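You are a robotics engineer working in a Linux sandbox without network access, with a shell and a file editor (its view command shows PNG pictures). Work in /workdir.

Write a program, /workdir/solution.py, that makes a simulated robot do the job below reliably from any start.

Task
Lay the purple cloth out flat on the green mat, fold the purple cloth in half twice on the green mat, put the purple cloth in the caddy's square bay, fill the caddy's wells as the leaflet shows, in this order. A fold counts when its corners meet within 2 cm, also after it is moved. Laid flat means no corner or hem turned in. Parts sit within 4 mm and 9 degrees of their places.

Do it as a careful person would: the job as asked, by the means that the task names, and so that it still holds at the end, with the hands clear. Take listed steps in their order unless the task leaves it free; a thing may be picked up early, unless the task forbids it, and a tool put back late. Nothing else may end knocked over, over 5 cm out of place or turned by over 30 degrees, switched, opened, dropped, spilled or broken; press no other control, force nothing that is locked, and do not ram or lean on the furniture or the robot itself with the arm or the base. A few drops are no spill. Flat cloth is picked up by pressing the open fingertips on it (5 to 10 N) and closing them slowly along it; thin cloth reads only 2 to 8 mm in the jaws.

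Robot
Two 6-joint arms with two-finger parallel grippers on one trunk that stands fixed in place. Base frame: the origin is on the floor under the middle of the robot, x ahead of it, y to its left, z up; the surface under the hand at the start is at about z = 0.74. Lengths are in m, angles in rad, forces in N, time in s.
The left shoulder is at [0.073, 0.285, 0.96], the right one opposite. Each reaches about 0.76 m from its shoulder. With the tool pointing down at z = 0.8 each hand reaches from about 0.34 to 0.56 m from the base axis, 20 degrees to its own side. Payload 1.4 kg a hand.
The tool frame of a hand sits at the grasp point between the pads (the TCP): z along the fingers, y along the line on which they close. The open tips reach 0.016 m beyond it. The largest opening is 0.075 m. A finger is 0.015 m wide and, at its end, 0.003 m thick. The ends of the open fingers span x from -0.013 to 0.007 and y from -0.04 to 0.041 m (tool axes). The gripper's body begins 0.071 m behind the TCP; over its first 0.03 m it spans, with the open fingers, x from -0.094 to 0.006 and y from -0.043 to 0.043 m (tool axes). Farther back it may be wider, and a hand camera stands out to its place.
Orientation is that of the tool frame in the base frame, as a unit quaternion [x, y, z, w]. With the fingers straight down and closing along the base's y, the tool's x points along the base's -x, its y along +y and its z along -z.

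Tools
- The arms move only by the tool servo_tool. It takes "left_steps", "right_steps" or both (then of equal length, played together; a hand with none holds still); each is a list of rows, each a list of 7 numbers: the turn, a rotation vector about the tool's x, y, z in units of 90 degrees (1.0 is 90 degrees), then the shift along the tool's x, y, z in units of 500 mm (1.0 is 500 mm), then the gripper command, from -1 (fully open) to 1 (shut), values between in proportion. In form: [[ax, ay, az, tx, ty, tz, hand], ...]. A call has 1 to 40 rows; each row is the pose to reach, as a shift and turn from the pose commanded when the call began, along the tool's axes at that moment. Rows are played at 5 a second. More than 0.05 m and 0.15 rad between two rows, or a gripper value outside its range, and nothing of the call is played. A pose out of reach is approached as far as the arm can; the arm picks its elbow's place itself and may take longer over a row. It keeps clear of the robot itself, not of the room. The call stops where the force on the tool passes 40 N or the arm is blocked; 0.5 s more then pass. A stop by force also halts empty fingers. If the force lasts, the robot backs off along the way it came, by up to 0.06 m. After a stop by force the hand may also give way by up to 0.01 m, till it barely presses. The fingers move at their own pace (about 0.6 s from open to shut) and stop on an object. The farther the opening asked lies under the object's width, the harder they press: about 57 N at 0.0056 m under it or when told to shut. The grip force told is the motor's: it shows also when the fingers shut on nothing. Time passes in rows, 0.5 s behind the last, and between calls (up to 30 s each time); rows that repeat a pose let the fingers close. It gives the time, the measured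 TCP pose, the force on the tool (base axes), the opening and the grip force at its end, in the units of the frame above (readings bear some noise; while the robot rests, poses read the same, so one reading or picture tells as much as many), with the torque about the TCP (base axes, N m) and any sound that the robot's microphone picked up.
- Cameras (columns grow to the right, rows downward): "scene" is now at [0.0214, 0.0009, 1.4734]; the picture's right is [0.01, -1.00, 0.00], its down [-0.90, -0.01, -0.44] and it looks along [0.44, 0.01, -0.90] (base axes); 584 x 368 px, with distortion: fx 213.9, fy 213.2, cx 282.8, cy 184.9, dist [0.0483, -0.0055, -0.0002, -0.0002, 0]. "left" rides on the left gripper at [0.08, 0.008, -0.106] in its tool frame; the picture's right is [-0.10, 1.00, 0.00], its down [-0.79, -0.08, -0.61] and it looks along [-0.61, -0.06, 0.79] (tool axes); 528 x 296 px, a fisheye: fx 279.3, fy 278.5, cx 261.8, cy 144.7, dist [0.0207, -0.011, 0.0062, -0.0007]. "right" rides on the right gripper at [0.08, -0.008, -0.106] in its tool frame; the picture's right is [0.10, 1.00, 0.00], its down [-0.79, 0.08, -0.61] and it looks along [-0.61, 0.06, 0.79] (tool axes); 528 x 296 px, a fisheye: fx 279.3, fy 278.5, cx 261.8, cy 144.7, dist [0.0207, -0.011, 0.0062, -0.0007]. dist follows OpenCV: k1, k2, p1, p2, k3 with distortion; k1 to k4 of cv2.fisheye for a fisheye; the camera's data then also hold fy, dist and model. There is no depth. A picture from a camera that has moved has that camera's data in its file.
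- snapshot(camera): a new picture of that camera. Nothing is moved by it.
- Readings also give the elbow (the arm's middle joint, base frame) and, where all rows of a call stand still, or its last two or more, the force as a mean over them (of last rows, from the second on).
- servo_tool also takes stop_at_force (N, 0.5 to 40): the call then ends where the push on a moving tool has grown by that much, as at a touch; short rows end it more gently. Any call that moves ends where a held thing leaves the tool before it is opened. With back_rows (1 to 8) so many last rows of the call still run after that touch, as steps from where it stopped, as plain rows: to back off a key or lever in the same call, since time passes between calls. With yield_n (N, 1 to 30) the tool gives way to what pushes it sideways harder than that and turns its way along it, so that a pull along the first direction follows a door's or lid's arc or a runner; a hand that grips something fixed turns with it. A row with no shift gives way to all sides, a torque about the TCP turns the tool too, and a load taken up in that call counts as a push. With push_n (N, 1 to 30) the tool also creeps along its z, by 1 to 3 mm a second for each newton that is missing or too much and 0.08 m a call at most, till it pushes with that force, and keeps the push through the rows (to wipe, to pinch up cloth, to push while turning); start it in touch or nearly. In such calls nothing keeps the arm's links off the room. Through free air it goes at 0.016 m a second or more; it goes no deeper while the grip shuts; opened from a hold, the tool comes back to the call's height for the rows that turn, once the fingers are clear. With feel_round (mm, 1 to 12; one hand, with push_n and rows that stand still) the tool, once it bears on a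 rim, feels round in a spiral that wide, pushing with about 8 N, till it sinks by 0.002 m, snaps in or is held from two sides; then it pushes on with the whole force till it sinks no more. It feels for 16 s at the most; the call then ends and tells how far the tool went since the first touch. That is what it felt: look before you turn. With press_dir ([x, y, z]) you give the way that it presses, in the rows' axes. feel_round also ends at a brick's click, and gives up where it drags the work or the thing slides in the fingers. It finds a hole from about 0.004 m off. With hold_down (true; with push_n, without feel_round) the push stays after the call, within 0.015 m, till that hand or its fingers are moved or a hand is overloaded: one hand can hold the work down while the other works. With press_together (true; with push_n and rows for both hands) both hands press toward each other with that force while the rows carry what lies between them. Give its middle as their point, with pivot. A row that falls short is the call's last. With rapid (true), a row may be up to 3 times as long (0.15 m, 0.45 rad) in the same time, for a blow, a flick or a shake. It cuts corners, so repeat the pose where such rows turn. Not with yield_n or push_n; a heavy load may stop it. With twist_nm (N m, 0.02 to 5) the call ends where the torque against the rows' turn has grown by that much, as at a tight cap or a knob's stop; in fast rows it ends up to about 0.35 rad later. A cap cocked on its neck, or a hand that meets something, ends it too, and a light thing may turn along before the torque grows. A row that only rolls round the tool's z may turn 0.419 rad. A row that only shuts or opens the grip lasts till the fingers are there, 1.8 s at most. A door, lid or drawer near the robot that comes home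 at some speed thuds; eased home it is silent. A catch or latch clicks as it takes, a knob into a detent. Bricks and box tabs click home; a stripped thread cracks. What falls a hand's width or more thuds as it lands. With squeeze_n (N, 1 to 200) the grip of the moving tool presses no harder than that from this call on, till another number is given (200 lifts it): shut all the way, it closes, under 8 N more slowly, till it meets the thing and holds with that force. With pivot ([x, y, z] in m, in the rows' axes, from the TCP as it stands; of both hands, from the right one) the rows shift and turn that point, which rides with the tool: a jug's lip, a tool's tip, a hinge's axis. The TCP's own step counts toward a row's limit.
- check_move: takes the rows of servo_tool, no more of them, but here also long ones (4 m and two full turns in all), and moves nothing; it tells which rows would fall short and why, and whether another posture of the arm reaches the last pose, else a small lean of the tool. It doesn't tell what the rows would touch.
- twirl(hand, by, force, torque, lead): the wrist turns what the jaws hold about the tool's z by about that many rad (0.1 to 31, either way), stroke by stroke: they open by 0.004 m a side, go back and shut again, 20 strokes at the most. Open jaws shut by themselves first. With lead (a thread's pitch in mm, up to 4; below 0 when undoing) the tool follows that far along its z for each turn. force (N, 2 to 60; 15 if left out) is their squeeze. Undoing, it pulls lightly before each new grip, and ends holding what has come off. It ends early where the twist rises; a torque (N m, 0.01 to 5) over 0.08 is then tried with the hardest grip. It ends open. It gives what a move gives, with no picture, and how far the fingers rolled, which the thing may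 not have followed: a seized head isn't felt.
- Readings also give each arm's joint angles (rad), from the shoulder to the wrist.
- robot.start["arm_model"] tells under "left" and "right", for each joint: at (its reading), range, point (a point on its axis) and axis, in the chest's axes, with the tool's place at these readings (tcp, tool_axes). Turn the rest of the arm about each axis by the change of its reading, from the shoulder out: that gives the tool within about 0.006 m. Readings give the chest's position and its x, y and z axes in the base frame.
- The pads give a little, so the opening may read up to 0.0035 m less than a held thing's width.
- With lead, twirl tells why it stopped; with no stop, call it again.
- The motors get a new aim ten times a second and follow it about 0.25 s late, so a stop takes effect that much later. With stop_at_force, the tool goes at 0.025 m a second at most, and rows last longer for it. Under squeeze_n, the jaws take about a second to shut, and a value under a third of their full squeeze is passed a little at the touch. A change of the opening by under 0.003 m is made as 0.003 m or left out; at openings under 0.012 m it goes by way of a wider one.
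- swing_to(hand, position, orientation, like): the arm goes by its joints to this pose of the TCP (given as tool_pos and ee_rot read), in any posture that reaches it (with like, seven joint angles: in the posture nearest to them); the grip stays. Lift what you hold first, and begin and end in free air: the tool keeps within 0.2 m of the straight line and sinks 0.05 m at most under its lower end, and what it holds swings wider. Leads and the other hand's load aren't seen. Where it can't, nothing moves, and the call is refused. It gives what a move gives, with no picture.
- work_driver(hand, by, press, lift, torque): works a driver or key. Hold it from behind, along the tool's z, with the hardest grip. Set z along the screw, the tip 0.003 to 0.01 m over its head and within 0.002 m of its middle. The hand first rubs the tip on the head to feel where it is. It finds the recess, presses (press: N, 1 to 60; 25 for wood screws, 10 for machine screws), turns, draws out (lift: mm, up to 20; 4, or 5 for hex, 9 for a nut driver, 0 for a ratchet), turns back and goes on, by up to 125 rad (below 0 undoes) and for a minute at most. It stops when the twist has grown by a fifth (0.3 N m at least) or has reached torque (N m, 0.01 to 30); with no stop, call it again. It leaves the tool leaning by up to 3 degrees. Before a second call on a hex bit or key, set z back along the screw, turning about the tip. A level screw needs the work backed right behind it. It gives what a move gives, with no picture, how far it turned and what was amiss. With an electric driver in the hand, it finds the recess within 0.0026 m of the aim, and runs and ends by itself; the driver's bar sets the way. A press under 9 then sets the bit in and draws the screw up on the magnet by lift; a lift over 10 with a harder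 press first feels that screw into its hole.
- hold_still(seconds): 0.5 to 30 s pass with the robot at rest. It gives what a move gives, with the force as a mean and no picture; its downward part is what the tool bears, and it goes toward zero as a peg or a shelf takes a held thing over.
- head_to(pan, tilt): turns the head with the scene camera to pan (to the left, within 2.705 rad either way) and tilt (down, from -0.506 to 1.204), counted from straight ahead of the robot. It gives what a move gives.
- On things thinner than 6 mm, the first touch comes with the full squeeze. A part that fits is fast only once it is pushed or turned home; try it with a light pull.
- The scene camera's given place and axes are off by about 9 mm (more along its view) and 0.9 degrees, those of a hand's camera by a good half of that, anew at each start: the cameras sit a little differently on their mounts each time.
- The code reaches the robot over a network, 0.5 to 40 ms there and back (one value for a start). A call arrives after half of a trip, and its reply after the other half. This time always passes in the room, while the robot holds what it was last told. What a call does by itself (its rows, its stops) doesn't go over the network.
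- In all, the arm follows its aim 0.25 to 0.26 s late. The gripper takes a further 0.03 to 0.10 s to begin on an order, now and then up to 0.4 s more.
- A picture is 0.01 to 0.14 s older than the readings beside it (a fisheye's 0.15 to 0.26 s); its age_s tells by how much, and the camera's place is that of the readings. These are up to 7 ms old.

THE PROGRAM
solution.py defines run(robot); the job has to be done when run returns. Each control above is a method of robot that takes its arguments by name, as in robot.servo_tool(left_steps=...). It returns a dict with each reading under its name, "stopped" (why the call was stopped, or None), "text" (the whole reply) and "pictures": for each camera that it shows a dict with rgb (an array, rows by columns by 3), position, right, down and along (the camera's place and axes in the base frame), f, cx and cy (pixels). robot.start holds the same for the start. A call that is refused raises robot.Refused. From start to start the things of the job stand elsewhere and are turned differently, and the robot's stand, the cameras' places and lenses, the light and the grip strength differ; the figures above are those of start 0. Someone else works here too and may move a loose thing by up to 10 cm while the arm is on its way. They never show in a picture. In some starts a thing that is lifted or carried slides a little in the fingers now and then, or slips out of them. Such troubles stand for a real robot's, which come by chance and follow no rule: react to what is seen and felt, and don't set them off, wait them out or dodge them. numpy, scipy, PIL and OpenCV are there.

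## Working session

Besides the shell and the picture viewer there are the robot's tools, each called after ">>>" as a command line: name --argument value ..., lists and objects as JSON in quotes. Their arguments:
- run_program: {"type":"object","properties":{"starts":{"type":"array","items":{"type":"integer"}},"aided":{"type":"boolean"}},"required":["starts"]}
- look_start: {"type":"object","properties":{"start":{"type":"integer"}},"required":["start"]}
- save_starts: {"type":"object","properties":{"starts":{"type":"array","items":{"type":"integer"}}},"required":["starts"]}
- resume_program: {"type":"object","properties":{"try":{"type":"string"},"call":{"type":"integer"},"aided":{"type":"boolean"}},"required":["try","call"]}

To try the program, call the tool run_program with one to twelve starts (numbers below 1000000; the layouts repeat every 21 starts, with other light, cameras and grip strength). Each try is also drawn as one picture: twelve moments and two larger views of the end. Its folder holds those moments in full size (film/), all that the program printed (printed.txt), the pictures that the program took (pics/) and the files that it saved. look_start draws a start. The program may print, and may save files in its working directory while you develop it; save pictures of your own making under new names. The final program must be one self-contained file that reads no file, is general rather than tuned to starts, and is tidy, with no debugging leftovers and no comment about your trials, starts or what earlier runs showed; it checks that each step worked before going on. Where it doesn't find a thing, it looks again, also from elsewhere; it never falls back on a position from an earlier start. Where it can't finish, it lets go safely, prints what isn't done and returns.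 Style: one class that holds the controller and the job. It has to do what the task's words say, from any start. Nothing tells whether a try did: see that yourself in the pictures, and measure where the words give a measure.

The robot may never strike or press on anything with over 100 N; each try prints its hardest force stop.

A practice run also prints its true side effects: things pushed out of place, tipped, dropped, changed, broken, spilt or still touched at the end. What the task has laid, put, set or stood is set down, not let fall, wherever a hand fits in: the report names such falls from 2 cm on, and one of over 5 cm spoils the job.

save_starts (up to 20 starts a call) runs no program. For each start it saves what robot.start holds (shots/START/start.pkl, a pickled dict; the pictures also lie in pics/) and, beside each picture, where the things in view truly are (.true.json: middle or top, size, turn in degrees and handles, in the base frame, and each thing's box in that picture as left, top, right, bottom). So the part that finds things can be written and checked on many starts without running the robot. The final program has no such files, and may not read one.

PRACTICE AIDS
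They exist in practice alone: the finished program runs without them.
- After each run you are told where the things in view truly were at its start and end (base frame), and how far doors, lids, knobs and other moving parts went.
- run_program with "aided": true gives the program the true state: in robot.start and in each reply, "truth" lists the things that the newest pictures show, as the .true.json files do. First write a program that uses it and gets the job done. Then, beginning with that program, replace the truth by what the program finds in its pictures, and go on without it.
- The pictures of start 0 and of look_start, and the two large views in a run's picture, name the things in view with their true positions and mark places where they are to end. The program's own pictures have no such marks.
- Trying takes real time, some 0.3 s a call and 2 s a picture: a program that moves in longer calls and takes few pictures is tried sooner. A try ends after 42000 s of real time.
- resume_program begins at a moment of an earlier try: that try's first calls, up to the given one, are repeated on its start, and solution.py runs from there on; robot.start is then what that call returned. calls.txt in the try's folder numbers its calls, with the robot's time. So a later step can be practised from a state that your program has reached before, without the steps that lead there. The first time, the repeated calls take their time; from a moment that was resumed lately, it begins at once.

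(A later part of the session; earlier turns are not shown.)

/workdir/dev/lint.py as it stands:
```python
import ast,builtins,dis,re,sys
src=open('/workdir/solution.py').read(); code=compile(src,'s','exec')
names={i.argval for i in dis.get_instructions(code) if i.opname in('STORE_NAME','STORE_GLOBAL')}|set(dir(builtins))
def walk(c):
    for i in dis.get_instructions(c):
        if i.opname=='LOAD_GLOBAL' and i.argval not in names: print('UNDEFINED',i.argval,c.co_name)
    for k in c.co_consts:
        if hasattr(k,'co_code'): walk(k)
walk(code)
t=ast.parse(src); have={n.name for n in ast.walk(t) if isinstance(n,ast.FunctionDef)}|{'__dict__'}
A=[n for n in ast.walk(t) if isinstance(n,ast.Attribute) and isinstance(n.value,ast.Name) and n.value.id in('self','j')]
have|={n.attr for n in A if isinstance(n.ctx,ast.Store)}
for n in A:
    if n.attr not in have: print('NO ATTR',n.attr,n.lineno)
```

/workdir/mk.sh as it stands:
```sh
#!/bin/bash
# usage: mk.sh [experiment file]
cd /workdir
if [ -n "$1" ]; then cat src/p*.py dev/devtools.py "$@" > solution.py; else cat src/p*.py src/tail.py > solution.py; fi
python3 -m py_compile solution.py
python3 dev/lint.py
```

```bash
cd /workdir && cp -r src src_241 && cat src/p5_parts.py
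```

```text
    # ---- Filling the wells -------------------------------------------------------------
    def plan_hold(self, part, foot, height, lean, play, dips=(0,)):
        """The roomiest pose in which the right hand holds a part that stands at `foot`, and tilts it by one of `dips`."""
        opening, facing, options = 2 * (part.radius + play), bearing("right", foot), []
        moved, shut = {part: (foot, np.eye(3))}, 2 * part_radius(part, height / part.height) - 0.002
        for swivel, dip in product(np.arange(-1.8, 1.81, 0.15), dips):
            tip, axes = holding_pose(foot, height, facing + swivel, lean)
            q, margin = self.solve("right", (tip, axes))
            if margin > 0.1:
                tilt = turn(dip * np.cross(UP, axes[:, 1]))
                poses = [(tip, axes)] + [(foot + tilt @ (tip - foot) + lift, tilt @ axes)
                                         for lift in (0.012 * UP, 0.035 * UP + 0.008 * towards(facing))]
                fingers, body = np.min([self.clearance(poses[index], width, moved) for index, width in ((0, opening), (0, shut), (1, shut))], 0)
                lacks = np.maximum([abs(swivel), 0.008 - fingers, 0.02 - body, 0.03 - gap_to_robot(poses[0]), 1.0 - q[2]], 0)
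                cost = lacks @ [0.15, 60, 30, 30, 2]
                options.append((cost, poses, cost, dip))
        poses, cost, dip = self.choose("right", options, opening, moved, (0.002, 0.004))
        return SimpleNamespace(cost=cost, height=height, pose=poses[0], axes=poses[0][1], side=np.sign(dip) * poses[0][1][:, 1])

    def plan_move(self, part):
        """How the right hand takes a loose part, and how it sets it into its well; grips that have failed come last."""
        heights = [(0, 0.034), (0.2, 0.6 * part.height), (0.6, part.height - 0.005)][:1 if part.profile is TIN else 3]
        grips = sorted((extra + abs(lean - 0.2) + self.failed_grips.count((part, height)), height, lean)
                       for extra, height in heights for lean in np.arange(0, 1.01, 0.1))
        least, best = np.inf, None
        for cost, height, lean in grips:
            if cost < least:
                with suppress(Trouble):
                    seating = self.plan_hold(part, self.well(part) + 0.003 * UP, height, lean, 0.004, (DIP, -DIP))
                    taking = self.plan_hold(part, self.poses[part][0], height, lean, 0.01)
                    if cost + taking.cost + seating.cost < least:
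                        least, best = cost + taking.cost + seating.cost, (taking, seating)
        if best is None:
            raise NoRoom(f"the hand has no way to move the {part.name}")
        return best

    def guesses_round(self, part, views, pose, within, step, headings):
        """The misfit and the pose that fit best within a square round `pose`, for the part standing and for each heading."""
        steps = np.arange(-within, within + step / 2, step)
        spots = self.resting(part, grid((*spot_under(part, pose)[:2], 0), steps, steps, 0).reshape(-1, 3))
        return [(row.min(), (feet[row.argmin()], axes)) for row, feet, axes in zip(*part_guesses(views, part, spots, headings))]

    def spot_part(self, part, views, within, headings, limit):
        """Looks for a loose part round its last place, and refines its pose. Tells whether it was found."""
        guesses = []
        for _, pose in self.guesses_round(part, views, self.poses[part], within, 0.004, headings):
            turned = () if upright(pose) else heading(pose[1][:, 2]) + np.arange(-0.12, 0.13, 0.06)
            guesses += self.guesses_round(part, views, pose, 0.004, 0.001, turned)
        misfit, pose = min(guesses, key=lambda guess: guess[0])
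        found = misfit < (limit if upright(pose) else limit - 0.06)
        if found:
            self.poses[part] = pose
            if np.linalg.norm(pose[0] - self.well(part)) < 0.004:
                self.seated.append(part)
            elif upright(pose):
                self.poses[part] = fit_part(views[-1], part, pose, [0.002] * 2 + [1e-4] * 4, 0.003)
        return found

    def inspect_part(self, part):
        """Looks at a loose part as the hand will come to it and, unless it plainly stands there, from other sides."""
        hand, (eye, lens), spot, views = "right", self.mount["right"], spot_under(part, self.poses[part]), []
        headings = np.arange(0, 6.2, 0.3)
        self.rise(hand, z=0.875)
        if self.stands(part):
            with suppress(Trouble):
                axes = self.plan_move(part)[0].axes
                ray, offset = axes @ lens @ [0, -0.4, 1], axes @ (eye - TIP)
                tip = spot + ray * (0.865 + offset[2] - spot[2]) / ray[2] - offset
                tip[0] += max(SHOULDER_PLATE[1][0] + 0.02 - tip[0] - offset[0], 0) * (tip[1] + offset[1] > SHOULDER_PLATE[0][1])
                self.swing({hand: self.reach(hand, tip, axes)}, {hand: FULL_OPENING})
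                views.append(self.look(hand))
                if self.spot_part(part, views, 0.016, headings if part in self.lost else (), 0.4) and self.stands(part):
                    return
        for roll in np.sign(self.mat[2] - bearing(hand, spot)) * np.array([0.8, -0.8]):
            self.swing({hand: self.viewpoint(hand, spot, 0.27, roll, 0.875, 0.25)}, {hand: FULL_OPENING})
            views.append(self.look(hand))
            if not self.spot_part(part, views, 0.056, headings, 0.56):
                self.lose(part, spot)
                raise Trouble(f"the {part.name} is not where it was seen")
            if self.stands(part):
                return

    def stands(self, part):
        return upright(self.poses[part])

    def still_there(self, part):
        """Whether the hand, just over a part, sees it where it was."""
        view, pose = self.look("right", ()), self.poses[part]
        near, wide = (self.guesses_round(part, [view], pose, within, 0.002, ())[0][0] for within in (0.008, 0.04))
        return near < min(0.56, wide + 0.03)

    def grasp_part(self, part, tip, axes, play=0.01):
        """Comes down round a part and shuts the fingers, which draws it to their middle."""
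        hand, (foot, posture), opening = "right", self.poses[part], 2 * (part.radius + play)
        self.follow({hand: [(at_height(tip, foot[2] + 0.115), axes)]}, openings={hand: opening}, adapt=True)
        clear = foot[2] + max(part.height * posture[2, 2], part.radius) + 0.012 - tip[2]
        self.follow({hand: [(tip + clear * UP, axes)]}, 0.012)
        if part not in [*self.lost, *self.seated] and upright((foot, posture)) and not self.still_there(part):
            self.lose(part)
            raise Trouble(f"the {part.name} is no longer under the hand")
        self.touch_down({hand: (tip, axes)}, 0, clear)
        self.settle({hand: tip}, 0.0015, 2)
        self.grip({hand: 0.0}, squeeze_n=200)
        if not part.radius < self.width(hand) + 0.004 < 2 * part.radius + 0.01:
            self.grip({hand: opening})
            self.lose(part, spot_under(part, self.poses[part]))
            raise Trouble(f"the fingers missed the {part.name}")
        tip, axes = self.pose(hand)
        axis = unit(posture[:, 2] @ axes * [1, 0, 1])
        self.held = {part: ((foot - tip) @ axes * [1, 0, 1], about_y(np.arctan2(axis[0], axis[2])))}

    def free_spots(self, part):
        """The spots on the table that leave most room round a part and are handy for the right arm."""
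        spots = self.table_spots(0.025)
        gaps = [gap_to_part(spots, other, pose) for other, pose in self.poses.items() if other is not part]
        gaps += [gap_to_box(local(spots, self.caddy)[:, :2], -CADDY_HALF - [0.1, 0], CADDY_HALF),
                 *(local(spots, self.mat)[:, :2] + [0.26, 0.72]).T]
        strain = np.abs(np.linalg.norm((spots - arm_base("right"))[:, :2], axis=1) - 0.38)
        return spots[np.argsort(strain - 4 * np.minimum(np.min(gaps, 0), 0.09))[:12]]

    def plan_aside(self, part):
        """The poses in which the hand takes a part and stands it on a free spot, or at least lays it there more handily."""
        (foot, posture), spots = self.poses[part], self.free_spots(part)
        slants = (0.2, 0.4, 0.6, 0.8) if self.stands(part) else (0.95, 1.05, 0.85, 1.15, 1.57, 1.35, 1.8, 2.0, 2.2)
        for play, share, slant, side in product((0.01, 0.004), (0.58, 0.85, 0.3), slants, (1, -1)):
            options, lean, opening, height = [], side * slant, 2 * (part.radius + play), max(share * part.height, 0.026)
            sideways = holding_pose(np.zeros(3), height, np.pi * (lean < 0), lean)
            with suppress(Trouble):
                first = (self.plan_hold(part, foot, height, lean, play).pose if self.stands(part) else
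                         compose((foot + 0.002 * UP, lying_axes(heading(posture[:, 2]))), sideways))
                self.choose("right", [(0, [first, (first[0] + 0.06 * UP, first[1])])], opening, {part: (foot, posture)}, (0, 0.004))
                for (cost, spot), swivel in product(enumerate(spots), np.arange(-3, 3.1, 0.3)):
                    angle = bearing("right", spot) + swivel
                    bed = spot + part.radius * UP + part.height / 2 * towards(angle), lying_axes(angle + np.pi)
                    pose = holding_pose(spot, height, angle, lean) if slant < 1.2 else compose(bed, sideways)
                    options.append((0.1 * cost + abs(swivel), [pose, (pose[0] + 0.08 * UP, pose[1])]))
                return first, self.choose("right", options, opening, {part: (foot - UP, posture)}, (0.01, 0.008))[0][0], play
        raise NoRoom(f"the hand has no way to set the {part.name} aside")

    def set_aside(self, part):
        """Stands a part that has fallen over, or is in the way, on a free spot of the table."""
        first, last, play = self.plan_aside(part)
        self.swing({"right": self.reach("right", at_height(first[0], 0.88), first[1])})
        self.grasp_part(part, *first, play)
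        self.carry_part(part, [(at_height(first[0], 0.87), first[1])])
        self.swing({"right": self.reach("right", at_height(last[0], 0.9), last[1])})
        self.carry_part(part, [(last[0] + 0.025 * UP, last[1])])
        self.follow({"right": [(last[0] - 0.002 * UP, last[1])]}, 0.005)
        self.release_part(part)

    def held_foot(self, part):
        return compose(self.pose("right"), self.held[part])[0]

    def carrying_pose(self, part, foot, axes, tilt=np.zeros(3)):
        """The pose, with about these axes, that has the held part's foot at `foot` and its top tilted as given."""
        held = self.held[part]
        axes = turn(np.cross(axes @ held[1][:, 2], unit(UP + tilt))) @ axes
        return foot - axes @ held[0], axes

    def carrying_height(self, part, axes):
        """How high the held part's foot has to be for it and the hand to pass over all that is on the way to its well."""
        start, end = self.pose("right"), self.carrying_pose(part, at_height(self.well(part), self.held_foot(part)[2]), axes)
        for lift in np.arange(0.045, 0.12, 0.01):
            gaps = []
            for share in np.linspace(0, 1, 20):
                pose = nudged(between(start, end, share), np.r_[lift * UP, 0, 0, 0])
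                foot, posture = compose(pose, self.held[part])
                gaps += self.clearance(pose, self.width("right"), {part: (foot - UP, posture)})
                gaps += [gap_to_part(foot + part.radius * np.array([towards(angle) for angle in range(19)]), other, there).min()
                         for other, there in self.poses.items() if other is not part]
            if min(gaps) > 0.014:
                break
        return self.held_foot(part)[2] + lift

    def carry_part(self, part, route):
        done = self.follow({"right": route}, 0.015, adapt=True)
        if not done:
            self.reply = self.robot.hold_still(seconds=1.0)
        if self.width("right") < 0.008:
            self.poses[part] = self.resting(part, self.held_foot(part)[None])[0], np.eye(3)
            self.held = {}
            self.lose(part)
            raise Trouble(f"the {part.name} slipped out of the fingers")
        return done

    def release_part(self, part):
        tip, axes = self.pose("right")
        self.poses[part] = compose((tip, axes), self.held.pop(part))
        self.grip({"right": self.width("right") + 0.01})
        self.follow({"right": [(at_height(tip, self.poses[part][0][2] + part.height + 0.025), axes)]}, 0.015, adapt=True)

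    def line_up(self, part, grasp):
        """Looks at the held part and its well together. Gives the well's place as the arm reckons it."""
        view = self.look("right", ("caddy",))
        tool = view.tool[0] + view.tool[1] @ TIP, view.tool[1]
        for other in self.seated:
            if np.linalg.norm(self.well(other) - view.pose[0]) < np.linalg.norm(self.well(part) - view.pose[0]):
                view.hidden = np.maximum(view.hidden, part_mask(view, other, self.poses[other]))
        foot, axes = fit_part(view, part, compose(tool, grasp), [0.002, 0.001, 0.0004, 0.005, 0.005, 1e-4], 0.003)
        self.held[part] = tool[1].T @ (foot - tool[0]), tool[1].T @ axes
        return self.held_foot(part) + self.well(part) - foot

    def dip_part(self, part, well, seating):
        """Dips the tilted part's low edge into the well, which centres it, and rights it on the way down."""
        def pose(offset, height, tilt, across=0.0):
            foot = well + offset * seating.side + across * np.cross(seating.side, UP) + height * UP
            return self.carrying_pose(part, foot, seating.axes, tilt * seating.side)

        start = pose(-0.0015, 0.024 + DIP * part.radius, DIP)
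        self.follow({"right": [start]}, 0.004)
        if self.pose("right")[0][2] > start[0][2] + 0.01:
            return False
        self.settle({"right": start[0]}, 0.001)
        spirals = [[(radius * np.sin(angle) * 0.7, radius * np.cos(angle)) for angle in np.arange(0, 7, 1.05)] + [(0, 0)]
                   for radius in (0.005, 0.009)]
        for stage, enough in (([(-0.0015, 0.018, DIP), (0.0015, 0.014, DIP), (0.001, 0.009, DIP)], 0.0125),
                              ([(0, 0.005, 0), (0, -0.001, 0)], 0.007)):
            for stations in [stage] + [[(offset, *stage[-1][1:], across) for offset, across in spiral] for spiral in spirals]:
                self.follow({"right": [pose(*station) for station in stations]}, 0.003 if stations is stage else 0.005)
                if self.held_foot(part)[2] - well[2] < enough:
                    break
            else:
                return False
        return True

    def seat_part(self, part):
        """Sets a standing part into its well, or back where it stood if it will not go in."""
        taking, seating = self.plan_move(part)
        self.grasp_part(part, *taking.pose)
        (tip, axes), well, grasp, high = self.pose("right"), self.well(part), self.held[part], self.carrying_height(part, seating.axes)
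        lifted = tip + (high - self.held_foot(part)[2]) * UP, axes
        route = [lifted, self.carrying_pose(part, at_height(well, high), seating.axes)]
        for across in (0, 0.004, -0.004, 0):
            if not self.carry_part(part, route + [self.carrying_pose(part, well + 0.037 * UP, seating.axes, DIP * seating.side)]):
                break
            route, well = [], self.line_up(part, grasp)
            if self.dip_part(part, well + across * np.cross(seating.side, UP), seating):
                self.release_part(part)
                return
        # The part may have slid down in the fingers, so it goes back higher and is set down by touch.
        self.rise("right", z=lifted[0][2] + 0.028)
        self.carry_part(part, [(lifted[0] + 0.028 * UP, axes), (tip + 0.035 * UP, axes)])
        self.press(["right"], 4.0)
        self.release_part(part)
        self.lose(part)
        self.failed_grips.append((part, seating.height))
        self.measure_caddy()
        raise Trouble(f"the {part.name} did not go into its well")

    def check_well(self, part):
        """Makes sure that the part that was just let go stands on the floor of its well."""
        self.poses[part] = self.well(part), np.eye(3)
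        self.spot_part(part, [self.look("right", ("caddy",))], 0.012, (), 0.56)
        if part not in self.seated:
            self.lose(part)
            raise Trouble(f"the {part.name} does not stand in its well")

    def slide_caddy(self, shift):
        """Slides the caddy by the tin in its nearest well."""
        hand, tin, holds = "right", next(part for part in PARTS if part.well == 0), []
        self.measure_caddy()
        for lean in np.arange(0, 1.01, 0.1):
            with suppress(Trouble):
                hold = self.plan_hold(tin, self.well(tin), 0.0375, lean, 0.006)
                holds.append((hold.cost + lean, [hold.pose, (hold.pose[0] + shift + 0.03 * unit(shift), hold.axes)]))
        tip, axes = self.choose(hand, holds, FULL_OPENING, room=(-1, -1))[0][0]
        self.hover({hand: (tip, axes)}, FULL_OPENING, rise=0.09)
        self.look(hand, ("caddy",))
        self.grasp_part(tin, tip, axes, 0.006)
        self.seated.remove(tin)
        for _ in range(18):
            left = (tip + shift - self.pose(hand)[0]) @ unit(shift)
            if left < 0.004 or np.linalg.norm(self.reply[hand + "_force"]) > 28 or self.width(hand) < tin.radius:
                break
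            goal = tip + shift - max(left - 0.015, 0) * unit(shift) + 0.003 * UP
            self.play({hand: self.command[hand] + np.outer([0.3, 0.6, 0.9], self.solve(hand, (goal, axes))[0] - self.joints(hand))})
        self.play({hand: np.linspace(self.command[hand], self.joints(hand), 4)[1:]})
        self.caddy[:2] += (self.held_foot(tin) - self.well(tin))[:2]
        self.release_part(tin)
        self.measure_caddy()
        self.hover({hand: (tip + shift, self.reach(hand, tip + shift, tool_axes(bearing(hand, tip), 0.2))[1])}, FULL_OPENING, rise=0.1)
        self.check_well(tin)

    def room_before_caddy(self):
        """How far the caddy can be drawn towards the robot, and the loose part that stops it."""
        front = outline(np.c_[CADDY_HALF * [[-1, -1.1], [-1, 1.1]], [0.75, 0.75]], 0.004, closed=False)[0]
        for room, part in product(np.arange(0, 0.12, 0.002), self.loose()):
            if gap_to_part(place(front - [room, 0, 0], self.caddy), part, self.poses[part]).min() < 0.01 + 0.15 * room:
                break
        return room, part

    def clear_round(self, part):
        """Sets the nearest loose neighbour of a part aside."""
        middle = spot_under(part, self.poses[part]) + 0.02 * UP
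        gaps = {other: gap_to_part(middle, other, self.poses[other]) for other in self.loose() if other is not part}
        for other in sorted(gaps, key=gaps.get):
            if gaps[other] < 0.1:
                with suppress(NoRoom):
                    self.inspect_part(other)
                    self.set_aside(other)
                    return

    def advance(self, part):
        """Takes the next step towards seating a part; a well at the arm's limit is first drawn nearer."""
        excess = distance("right", self.well(part)) - (0.62 if part.profile is TIN else 0.65)
        room, nearest = self.room_before_caddy()
        far = excess > 0.025 and any(other.well == 0 for other in self.seated)
        if far and room > excess - 0.015:
            self.slide_caddy(-min(room, excess) * towards(self.caddy[2]))
            return
        part = nearest if far else part
        self.inspect_part(part)
        if part in self.seated:
            return
        try:
            if far or not self.stands(part):
                self.set_aside(part)
            else:
                self.seat_part(part)
                self.check_well(part)
        except NoRoom:
            self.clear_round(part)
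            raise

    def fill_wells(self):
        """Seats the parts step by step as the leaflet shows, and slides the caddy back if it was drawn nearer."""
        tries, home = [], at_height(self.caddy, 0)
        while self.loose():
            self.survey_table()
            part = min(self.loose(), key=lambda part: (part.step, tries.count(part) // 3))
            if tries.count(part) > 11:
                raise Trouble(f"the {part.name} could not be put into its well")
            tries.append(part)
            try:
                self.advance(part)
            except Trouble as trouble:
                print(f"Trying again, as {trouble}.")
        for _ in range(3):
            shift = home - at_height(self.caddy, 0)
            if np.linalg.norm(shift) > 0.035:
                self.slide_caddy(shift - 0.02 * unit(shift))
```

```bash
cd /workdir && sed -n 1,10p src/p2_vis.py; sed -n 33,208p src/p2_vis.py; sed -n 238,250p src/p2_vis.py; sed -n 302,416p src/p2_vis.py; cat src/tail.py
```

```text
# ---- Pictures --------------------------------------------------------------------------
def half_level(core, strength):
    """Grows the sure part of a coloured patch out to where the colour has fallen by half."""
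    core = cv2.morphologyEx(core.astype(np.float32), cv2.MORPH_OPEN, np.ones((3, 3), np.uint8))
    weight = cv2.GaussianBlur(core, (0, 0), 2.5)
    level = cv2.GaussianBlur(core * strength, (0, 0), 2.5) / (weight + 1e-6)
    return ((weight > 0.03) & (strength > 0.55 * level) | (weight > 0.8)).astype(np.float32)


def project(view, points, pose=None):
    eye, axes = pose or view.pose
    seen, k = (np.asarray(points, float) - eye) @ axes, view.lens
    if view.fisheye:
        radius = np.hypot(seen[..., 0], seen[..., 1]) + 1e-12
        angle = np.arctan2(radius, seen[..., 2])
        a2 = np.minimum(angle ** 2, 2.2)
        flat = seen[..., :2] * (angle * (1 + a2 * (k[0] + a2 * (k[1] + a2 * (k[2] + a2 * k[3])))) / radius)[..., None]
    else:
        x, y = np.moveaxis(seen[..., :2] / np.maximum(seen[..., 2:], 1e-3), -1, 0)
        r2 = np.minimum(x * x + y * y, 5)
        gain = 1 + r2 * (k[0] + r2 * (k[1] + r2 * k[4]))
        flat = np.stack([x * gain + 2 * k[2] * x * y + k[3] * (r2 + 2 * x * x),
                         y * gain + k[2] * (r2 + 2 * y * y) + 2 * k[3] * x * y], -1)
    return flat * view.focal + view.centre


def rays(view, pixels):
    flat = (np.asarray(pixels, float).reshape(-1, 2) - view.centre) / view.focal
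    if view.fisheye:
        flat = cv2.fisheye.undistortPoints(flat[:, None], np.eye(3), view.lens)[:, 0]
    else:
        flat = cv2.undistortPoints(flat[:, None], np.eye(3), view.lens)[:, 0]
    return unit(np.c_[flat, np.ones(len(flat))]) @ view.pose[1].T


def on_plane(view, pixels, z):
    ray = rays(view, pixels)
    return view.pose[0] + ray * ((z - view.pose[0][2]) / np.minimum(ray[:, 2], -1e-3))[:, None]


def sample(image, pixels, outside=0):
    shape = pixels.shape[:-1]
    count = pixels.size // 2
    rows = np.resize(np.clip(pixels, -1e4, 1e4).astype(np.float32), (count // 512 + 1, 512, 2))
    values = cv2.remap(image, rows, None, cv2.INTER_LINEAR, borderMode=cv2.BORDER_CONSTANT, borderValue=outside)
    return values.reshape((-1,) + image.shape[2:])[:count].reshape(shape + image.shape[2:])


def grid(frame, xs, ys, z):
    x, y = np.meshgrid(xs, ys, indexing="ij")
    return place(np.stack([x, y, np.full_like(x, z)], -1), frame)


def image_normals(view, points, directions, pose=None):
    """Pixels and outward normals of an outline that runs anticlockwise in the picture."""
    pixels = project(view, points, pose)
    along = unit(project(view, points + 1e-4 * directions, pose) - pixels)
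    return pixels, np.c_[-along[:, 1], along[:, 0]]


def find_edges(view, pixels, normals, reach, kind):
    """Looks along each normal for an edge of this kind: where it is, and whether one is there."""
    steps = np.arange(-reach - 4, reach + 4.01, 0.5)
    line = pixels[:, None] + steps[None, :, None] * normals[:, None]
    value = sample(view.value, line)
    deep, inner, outer, beyond = slice(0, -16), slice(4, -12), slice(12, -4), slice(16, None)
    rise = value[:, 10:-6] - value[:, 6:-10]
    hidden = sample(view.hidden, line, 1) > (0.6 if kind == "part" else 0)
    ok = ~(hidden[:, inner] | hidden[:, outer] | hidden[:, 8:-8])
    cloth_or_mat = sample(view.green + view.purple, line) > 0.5
    if kind == "mat":
        ok &= (sample(view.green, line[:, deep]) > 0.5) & (value[:, beyond] > 1.35 * value[:, deep])
        ok &= (np.abs(sample(view.red, line[:, beyond])) < 0.15) & ~cloth_or_mat[:, beyond]
    elif kind == "rim":
        ok &= (value[:, inner] < 0.55) & (value[:, beyond] > np.maximum(1.5 * value[:, inner], 0.35))
        ok &= (np.abs(sample(view.blue, line[:, beyond])) < 0.15) & ~cloth_or_mat[:, deep]
    elif kind == "well":
        ok &= (value[:, outer] < 0.55) & (value[:, outer] > 1.25 * value[:, inner])
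        ok &= np.abs(sample(view.red, line[:, inner])) < 0.3
    elif kind == "brink":
        rise = -rise
        ok &= (value[:, inner] < 0.6) & (value[:, inner] > 1.3 * value[:, outer])
        ok &= np.abs(sample(view.red, line[:, inner])) < 0.3
    elif kind == "finger":
        ok = (value[:, inner] < 0.35) & (value[:, beyond] > 1.5 * value[:, inner]) & ~cloth_or_mat[:, deep]
    elif kind == "part":
        colour = np.sqrt(sample(view.colour, line))
        rise = np.linalg.norm(colour[:, 10:-6] - colour[:, 6:-10], axis=2)
    score = np.where(ok, rise, 0) * (1 - 0.3 * np.abs(steps[8:-8]) / reach)
    rows, best = np.arange(len(pixels)), np.clip(score.argmax(1), 1, score.shape[1] - 2)
    before, peak, after = rise[rows, best - 1], rise[rows, best], rise[rows, best + 1]
    found = (score[rows, best] > (0.015 if kind in ("well", "brink", "part") else 0.035)) & (peak >= np.maximum(before, after))
    offset = steps[8:-8][best] + found * 0.25 * (before - after) / np.minimum(before - 2 * peak + after, -1e-6)
    return pixels + offset[:, None] * normals, found


def match_edges(view, edges, reach, pose=None):
    """Model points of which the edge was found, with the pixel found and its normal."""
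    matches = [(np.zeros((0, 3)), np.zeros((0, 2)), np.zeros((0, 2)))]
    for kind, points, directions in edges:
        if len(points):
            pixels, normals = image_normals(view, points, directions, pose)
            pixels, found = find_edges(view, pixels, normals, reach, kind)
            matches.append((points[found], pixels[found], normals[found]))
    return [np.concatenate(column) for column in zip(*matches)]


def mat_edges(frame):
    corners = np.array([[1, -1, 0], [1, 1, 0], [-1, 1, 0], [-1, -1, 0]]) * MAT_HALF + MAT_Z * UP
    return [("mat", *outline(place(corners, frame), 0.012, trim=0.008))]


def caddy_edges(frame, eye, seated=()):
    """The caddy's top edges, the rims of its empty wells and the tops of the seated parts, where they show a contrast from `eye`."""
    eye, (x, y) = local(eye, frame), CADDY_HALF
    block = outline([[-x, -0.04, BLOCK_Z], [-x, -y, BLOCK_Z], [x, -y, BLOCK_Z], [x, -0.04, BLOCK_Z]], 0.01, False, 0.005)
    walls = outline([[x, -0.03, WALL_Z], [x, y, WALL_Z], [-x, y, WALL_Z], [-x, -0.03, WALL_Z]], 0.011, False, 0.005)
    edges = []
    for (points, directions), solid in ((block, True), (walls, False)):
        facing = ((eye - points) * np.cross(directions, UP)).sum(1) / (eye[2] - points[:, 2])
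        edges.append(("rim", points[facing < -0.02], directions[facing < -0.02]))
        if solid:
            edges.append(("brink", points[facing > 0.15], directions[facing > 0.15]))
    angles = np.linspace(0, 2 * np.pi, 24, endpoint=False)
    spokes = np.c_[np.cos(angles), np.sin(angles), 0 * angles]
    for well in np.delete(WELLS, [part.well for part in seated], 0):
        points = at_height(well, BLOCK_Z) + well[2] * spokes
        floor = points + (points - eye) * (BLOCK_Z - WELL_Z) / (eye[2] - BLOCK_Z)
        dark = np.linalg.norm(floor[:, :2] - well[:2], axis=1) > well[2] + 0.003
        edges.append(("well", points[dark], np.cross(UP, spokes[dark])))
    for part in seated:
        top = at_height(WELLS[part.well], WELL_Z + part.height)
        far = spokes[spokes @ unit((top - eye) * [1, 1, 0]) > 0]
        edges.append(("part", top + part_radius(part, 0.99) * far, np.cross(UP, far)))
    return [(kind, place(points, frame), directions @ about_z(frame[2]).T) for kind, points, directions in edges]


def finger_edges(opening):
    edges = []
    for side in (1, -1):
        corners = (FINGER + [0, opening / 2, 0]) * [1, side, 1]
        corners = corners if opening > 0.02 else corners[:4]
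        edges.append(("finger", *outline(corners[::side], 0.0025, closed=False)))
    return edges


def hand_mask(view, mount, opening):
    """The pixels that the hand's own fingers and body cover."""
    mask = np.zeros(view.value.shape, np.uint8)
    finger = np.r_[[[0.008, 0.026, -0.075], [0.008, 0.025, -0.06]], FINGER, [[-0.06, 0, -0.055], [-0.06, 0.02, -0.075]]]
    shapes = [(finger + [0, opening / 2, 0]) * [1, side, 1] for side in (1, -1)]
    shapes.append([[0.008, 0.06, -0.061], [0.008, -0.06, -0.061], [0.02, -0.06, -0.11], [0.02, 0.06, -0.11]])
    for shape in shapes:
        cv2.fillPoly(mask, [project(view, outline(shape, 0.004)[0], mount).round().astype(np.int32)], 1)
    return cv2.dilate(mask, np.ones((7, 7), np.uint8)).astype(np.float32)


def fit_edges(view, pose_for, edges_for, spread, reaches, blur=0.4, start=0.0):
    """Finds the small change whose camera pose lays the model's edges on those of the picture.

    Gives the change, its information matrix and the number of edge points that agree.
    """
    change = np.zeros(len(spread)) + start
    for reach in reaches:
        pose = pose_for(change)
        points, pixels, normals = match_edges(view, edges_for(pose[0]), reach, pose)

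        def misfit(trial):
            across = ((project(view, points, pose_for(trial)) - pixels) * normals).sum(1)
            across = across / max(reach / 6, blur)
            return np.r_[np.sign(across) * np.sqrt(np.log1p(across ** 2)), trial / spread]

        fit = least_squares(misfit, change, x_scale=spread, max_nfev=30)
        change = fit.x
    slopes = fit.jac[:len(points)]
    return change, slopes.T @ slopes, int((np.abs(fit.fun[:len(points)]) < 1.4).sum())


def search_edges(view, pose_for, edges_for, spread, reaches, rings):
    """The best of the fits that start from no change, and from this many rings of level shifts round it."""
    shifts = [0.007 * ring * towards(angle) for ring in range(rings + 1) for angle in np.linspace(0, 2 * np.pi, 5 * ring + 2)[1:]]
    fits = [fit_edges(view, pose_for, edges_for, spread, reaches, start=np.r_[shift, 0 * spread[3:]]) for shift in shifts]
    return max(fits, key=lambda fit: fit[2] - np.linalg.norm(fit[0] / spread))


def hem_shadow(view, a, b):
    """How clearly a step in brightness, as at a hem that lies on top, runs over the cloth from a to b."""
    share, across = np.linspace(0.1, 0.9, 30)[:, None], unit(np.cross(UP, b - a))
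    offsets = np.arange(-0.012, 0.013, 0.004)
    lines = np.array([a + share * (b - a) + (first + share * (last - first) + 4 * bow * share * (1 - share)) * across
                      for first in offsets for last in offsets for bow in offsets])
    pixels = [project(view, lines + offset * across) for offset in (-0.009, -0.003, 0.003, 0.009)]
    steps = np.diff([np.log(sample(view.value, spot) + 0.02) for spot in pixels], axis=0)
    step = np.clip((steps[1] - (steps[0] + steps[2]) / 2) / 0.12, -1, 1)
    inside = cv2.erode(view.purple, np.ones((3, 3), np.uint8))
    return np.abs((step * sample(inside, pixels[0]) * sample(inside, pixels[3])).mean(1)).max()


def caddy_guess(view, mat):
    """The frame at which a slate-blue patch of the caddy's size stands out best from the table."""
    step, best = 0.004, (0.45, None)
    slate = ((view.value < 0.6) & (view.blue - view.red > 0.04) & (view.blue < 0.3) & (view.red > -0.25)).astype(np.float32)
    slate -= view.value > 0.65
    inner = tuple(int(size) | 1 for size in 2 * CADDY_HALF[::-1] / step)
    outer = inner[0] + 10, inner[1] + 10
    for yaw in mat[2] + np.arange(-0.6, 0.61, 0.03):
        points = grid((*place([0, -0.45, 0], mat)[:2], yaw), np.arange(-0.32, 0.32, step), np.arange(-0.45, 0.45, step), BLOCK_Z)
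        patch = sample(slate, project(view, points)) * (points[..., 0] > SHOULDER_PLATE[1][0] + 0.04)
        inside, whole = (cv2.boxFilter(patch, -1, size, normalize=False, borderType=cv2.BORDER_CONSTANT) for size in (inner, outer))
        score = inside / np.prod(inner) - (whole - inside) / (np.prod(outer) - np.prod(inner))
        if score.max() > best[0]:
            best = score.max(), np.r_[points.reshape(-1, 3)[score.argmax(), :2], yaw]
    return best[1]


def part_radius(part, share):
    return part.radius * np.interp(share, *zip(*part.profile))


def edge_field(view, blur):
    """For each pixel, the doubled direction of the edge through it, as long as that edge is clear (0 to 1)."""
    image = np.sqrt(view.colour)
    x, y = (cv2.Sobel(image, cv2.CV_32F, *order, scale=1 / 8) for order in ((1, 0), (0, 1)))
    field = cv2.GaussianBlur(np.dstack([(y * y - x * x).sum(2), -2 * (x * y).sum(2), (x * x + y * y).sum(2)]), (0, 0), blur)
    return field[..., :2] / (field[..., 2:] + 0.012 ** 2)


def part_misfit(view, part, feet, axis):
    """For each of these places of its foot, how badly the part's colours and outline fit the picture (0 to 1)."""
    sight, lying = view.pose[0] - feet - part.height / 2 * axis, 1 - axis[2]
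    across = unit(np.cross(axis, sight))
    front = np.cross(across, axis)

    def pixels(share, angle, scale=1.0):
        facing = np.where((share == 0) | (share == 1), np.sign(sight @ axis)[:, None], 1)
        spoke = np.cos(angle) * facing * front + np.sin(angle) * across
        return project(view, feet + share * part.height * axis + scale * part_radius(part, share) * spoke)

    def average(misfit, spots, share, unknown):
        sunk = (feet[:, 2] == WELL_Z) & (share[..., 0] * part.height < BLOCK_Z - WELL_Z)
        return np.select([sunk, sample(view.hidden, spots, 1) > 0.5], [0.65 * unknown + lying, unknown], misfit).mean(0)

    looks = np.repeat(part.looks[:-1] if lying > 0.5 else part.looks, 4, 0)[:, None]
    share, angle = looks[..., :1], np.resize([-0.9, -0.3, 0.3, 0.9], (len(looks), 1, 1))
    spots = pixels(share, angle * np.where(share == 1, 2.6, 1), np.where(share == 1, 0.55, 1))
    colours = sample(np.dstack([view.red, view.blue, np.log(view.value + 0.02)]), spots)
    tint, level = looks[..., 1:3], looks[..., 3]
    # The light comes from above.
    shade = colours[..., 2] - np.log(level) - 0.65 * (np.cos(angle) * front + np.sin(angle) * across)[..., 2]
    shade -= np.clip(np.median(shade, 0), -0.7, 0.1)
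    extreme = (level == level.max()) * 1.0 - (level == level.min())
    misfit = (((colours[..., :2] - tint) ** 2).sum(2) / (0.05 + 0.33 * np.linalg.norm(tint, axis=2)) ** 2
              + (shade / np.where(shade * extreme > 0, 1.5, 0.2)) ** 2)
    inside = average(misfit / (misfit + 3), spots, share, 0.45)

    rim = [(share, side * np.pi / 2, 0.002, 0) for share in (0.07, 0.2, 0.35, 0.5, 0.65, 0.77, 0.9) for side in (1, -1)]
    rim += [(end, np.pi * end + angle, 0, 0.01) for end in (0, 1) for angle in (-1.0, -0.5, 0, 0.5, 1.0)]
    rim += [(share, angle, 0, 0.01) for share in part.band for angle in (-0.7, 0, 0.7)]
    share, angle, up, round_ = np.array(rim).T[..., None, None]
    spots = pixels(share, angle)
    x, y = np.moveaxis(unit(pixels(share + up, angle + round_) - spots), -1, 0)
    field = sample(edge_field(view, 0.0008 * view.focal[0] / np.linalg.norm(sight, axis=1).mean()), spots)
    return (inside + average(1 - field[..., 0] * (x * x - y * y) - field[..., 1] * 2 * x * y, spots, share, 0.8)) / 2


def part_guesses(views, part, spots, headings):
    """The part standing, or lying with its top towards one of `headings`, with its middle over each of `spots`.

    Gives the misfits and the feet, each by posture and spot, and the axes of each posture.
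    """
    postures = [np.eye(3)] + [lying_axes(angle) for angle in headings]
    feet = [spots] + [spots + part.radius * UP - part.height / 2 * towards(angle) for angle in headings]
    misfits = [np.mean([part_misfit(view, part, row, axes[:, 2]) for view in views], 0) + 0.02 * (1 - axes[2, 2])
               for row, axes in zip(feet, postures)]
    return np.array(misfits), feet, postures


def part_mask(view, part, pose):
    """The pixels that a part covers."""
    spokes = np.array([towards(angle) for angle in np.arange(0, 6.2, 0.4)])
    rings = [pose[0] + ((radius * part.radius + 0.002) * spokes + share * part.height * UP) @ pose[1].T for share, radius in part.profile]
    mask = np.zeros(view.value.shape, np.float32)
    if (pose[0] - view.pose[0]) @ view.pose[1][:, 2] > 0.03:
        cv2.fillConvexPoly(mask, cv2.convexHull(project(view, np.concatenate(rings)).round().astype(np.int32)), 1)
    return mask


def part_edges(part, eye):
    """The outline of a part that stands at the origin, as seen from `eye`."""
    front, edges = heading(eye), []
    for share, middle in ((0, front), (1, front + np.pi * (eye[2] > part.height))):
        radius = part_radius(part, share)
        spokes = np.array([towards(middle + angle) for angle in np.linspace(-1.1, 1.1, int(radius / 0.0009))])
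        edges.append(("part", share * part.height * UP + radius * spokes, np.cross(UP, spokes)))
    shares = np.arange(0.002, part.height, 0.002) / part.height
    shares = shares[(shares < 0.66) | (shares > 0.86)]
    for side in (1, -1):
        spoke = towards(front + side * np.arccos(min(part.radius / np.hypot(*eye[:2]), 1)))
        points = np.outer(part_radius(part, shares), spoke) + np.outer(shares * part.height, UP)
        edges.append(("part", points, np.tile(UP, (len(points), 1))))
    return edges


def fit_part(view, part, pose, spread, reach=0.005):
    """Moves the part's pose (foot and axes) onto its outline."""
    def camera_for(change):
        foot, axes = compose(pose, nudged((np.zeros(3), np.eye(3)), change))
        return axes.T @ (view.pose[0] - foot), axes.T @ view.pose[1]

    pixels = reach * view.focal[0] / np.linalg.norm(view.pose[0] - pose[0])
    change = fit_edges(view, camera_for, lambda eye: part_edges(part, eye), np.array(spread),
                       np.geomspace(max(pixels, 3), 3, 3).round(), 0.8)[0]
    return compose(pose, nudged((np.zeros(3), np.eye(3)), change))


def run(robot):
    Packer(robot).work()
```

```bash
cd /workdir && ./mk.sh && cp solution.py safe_242.py && rm -rf src_242 && cp -r src src_242 && wc solution.py && grep -n "truth\|pickle\|open(" solution.py
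```

```text
  2194  15110 124672 solution.py
1378:    def lies_open(self, shape):
1792:                self.spread(*self.take_near_hem(shape) if self.lies_open(shape) else self.take_free_hem(self.choose_hem(shape)))
1805:                if not self.lies_open(shape):
```

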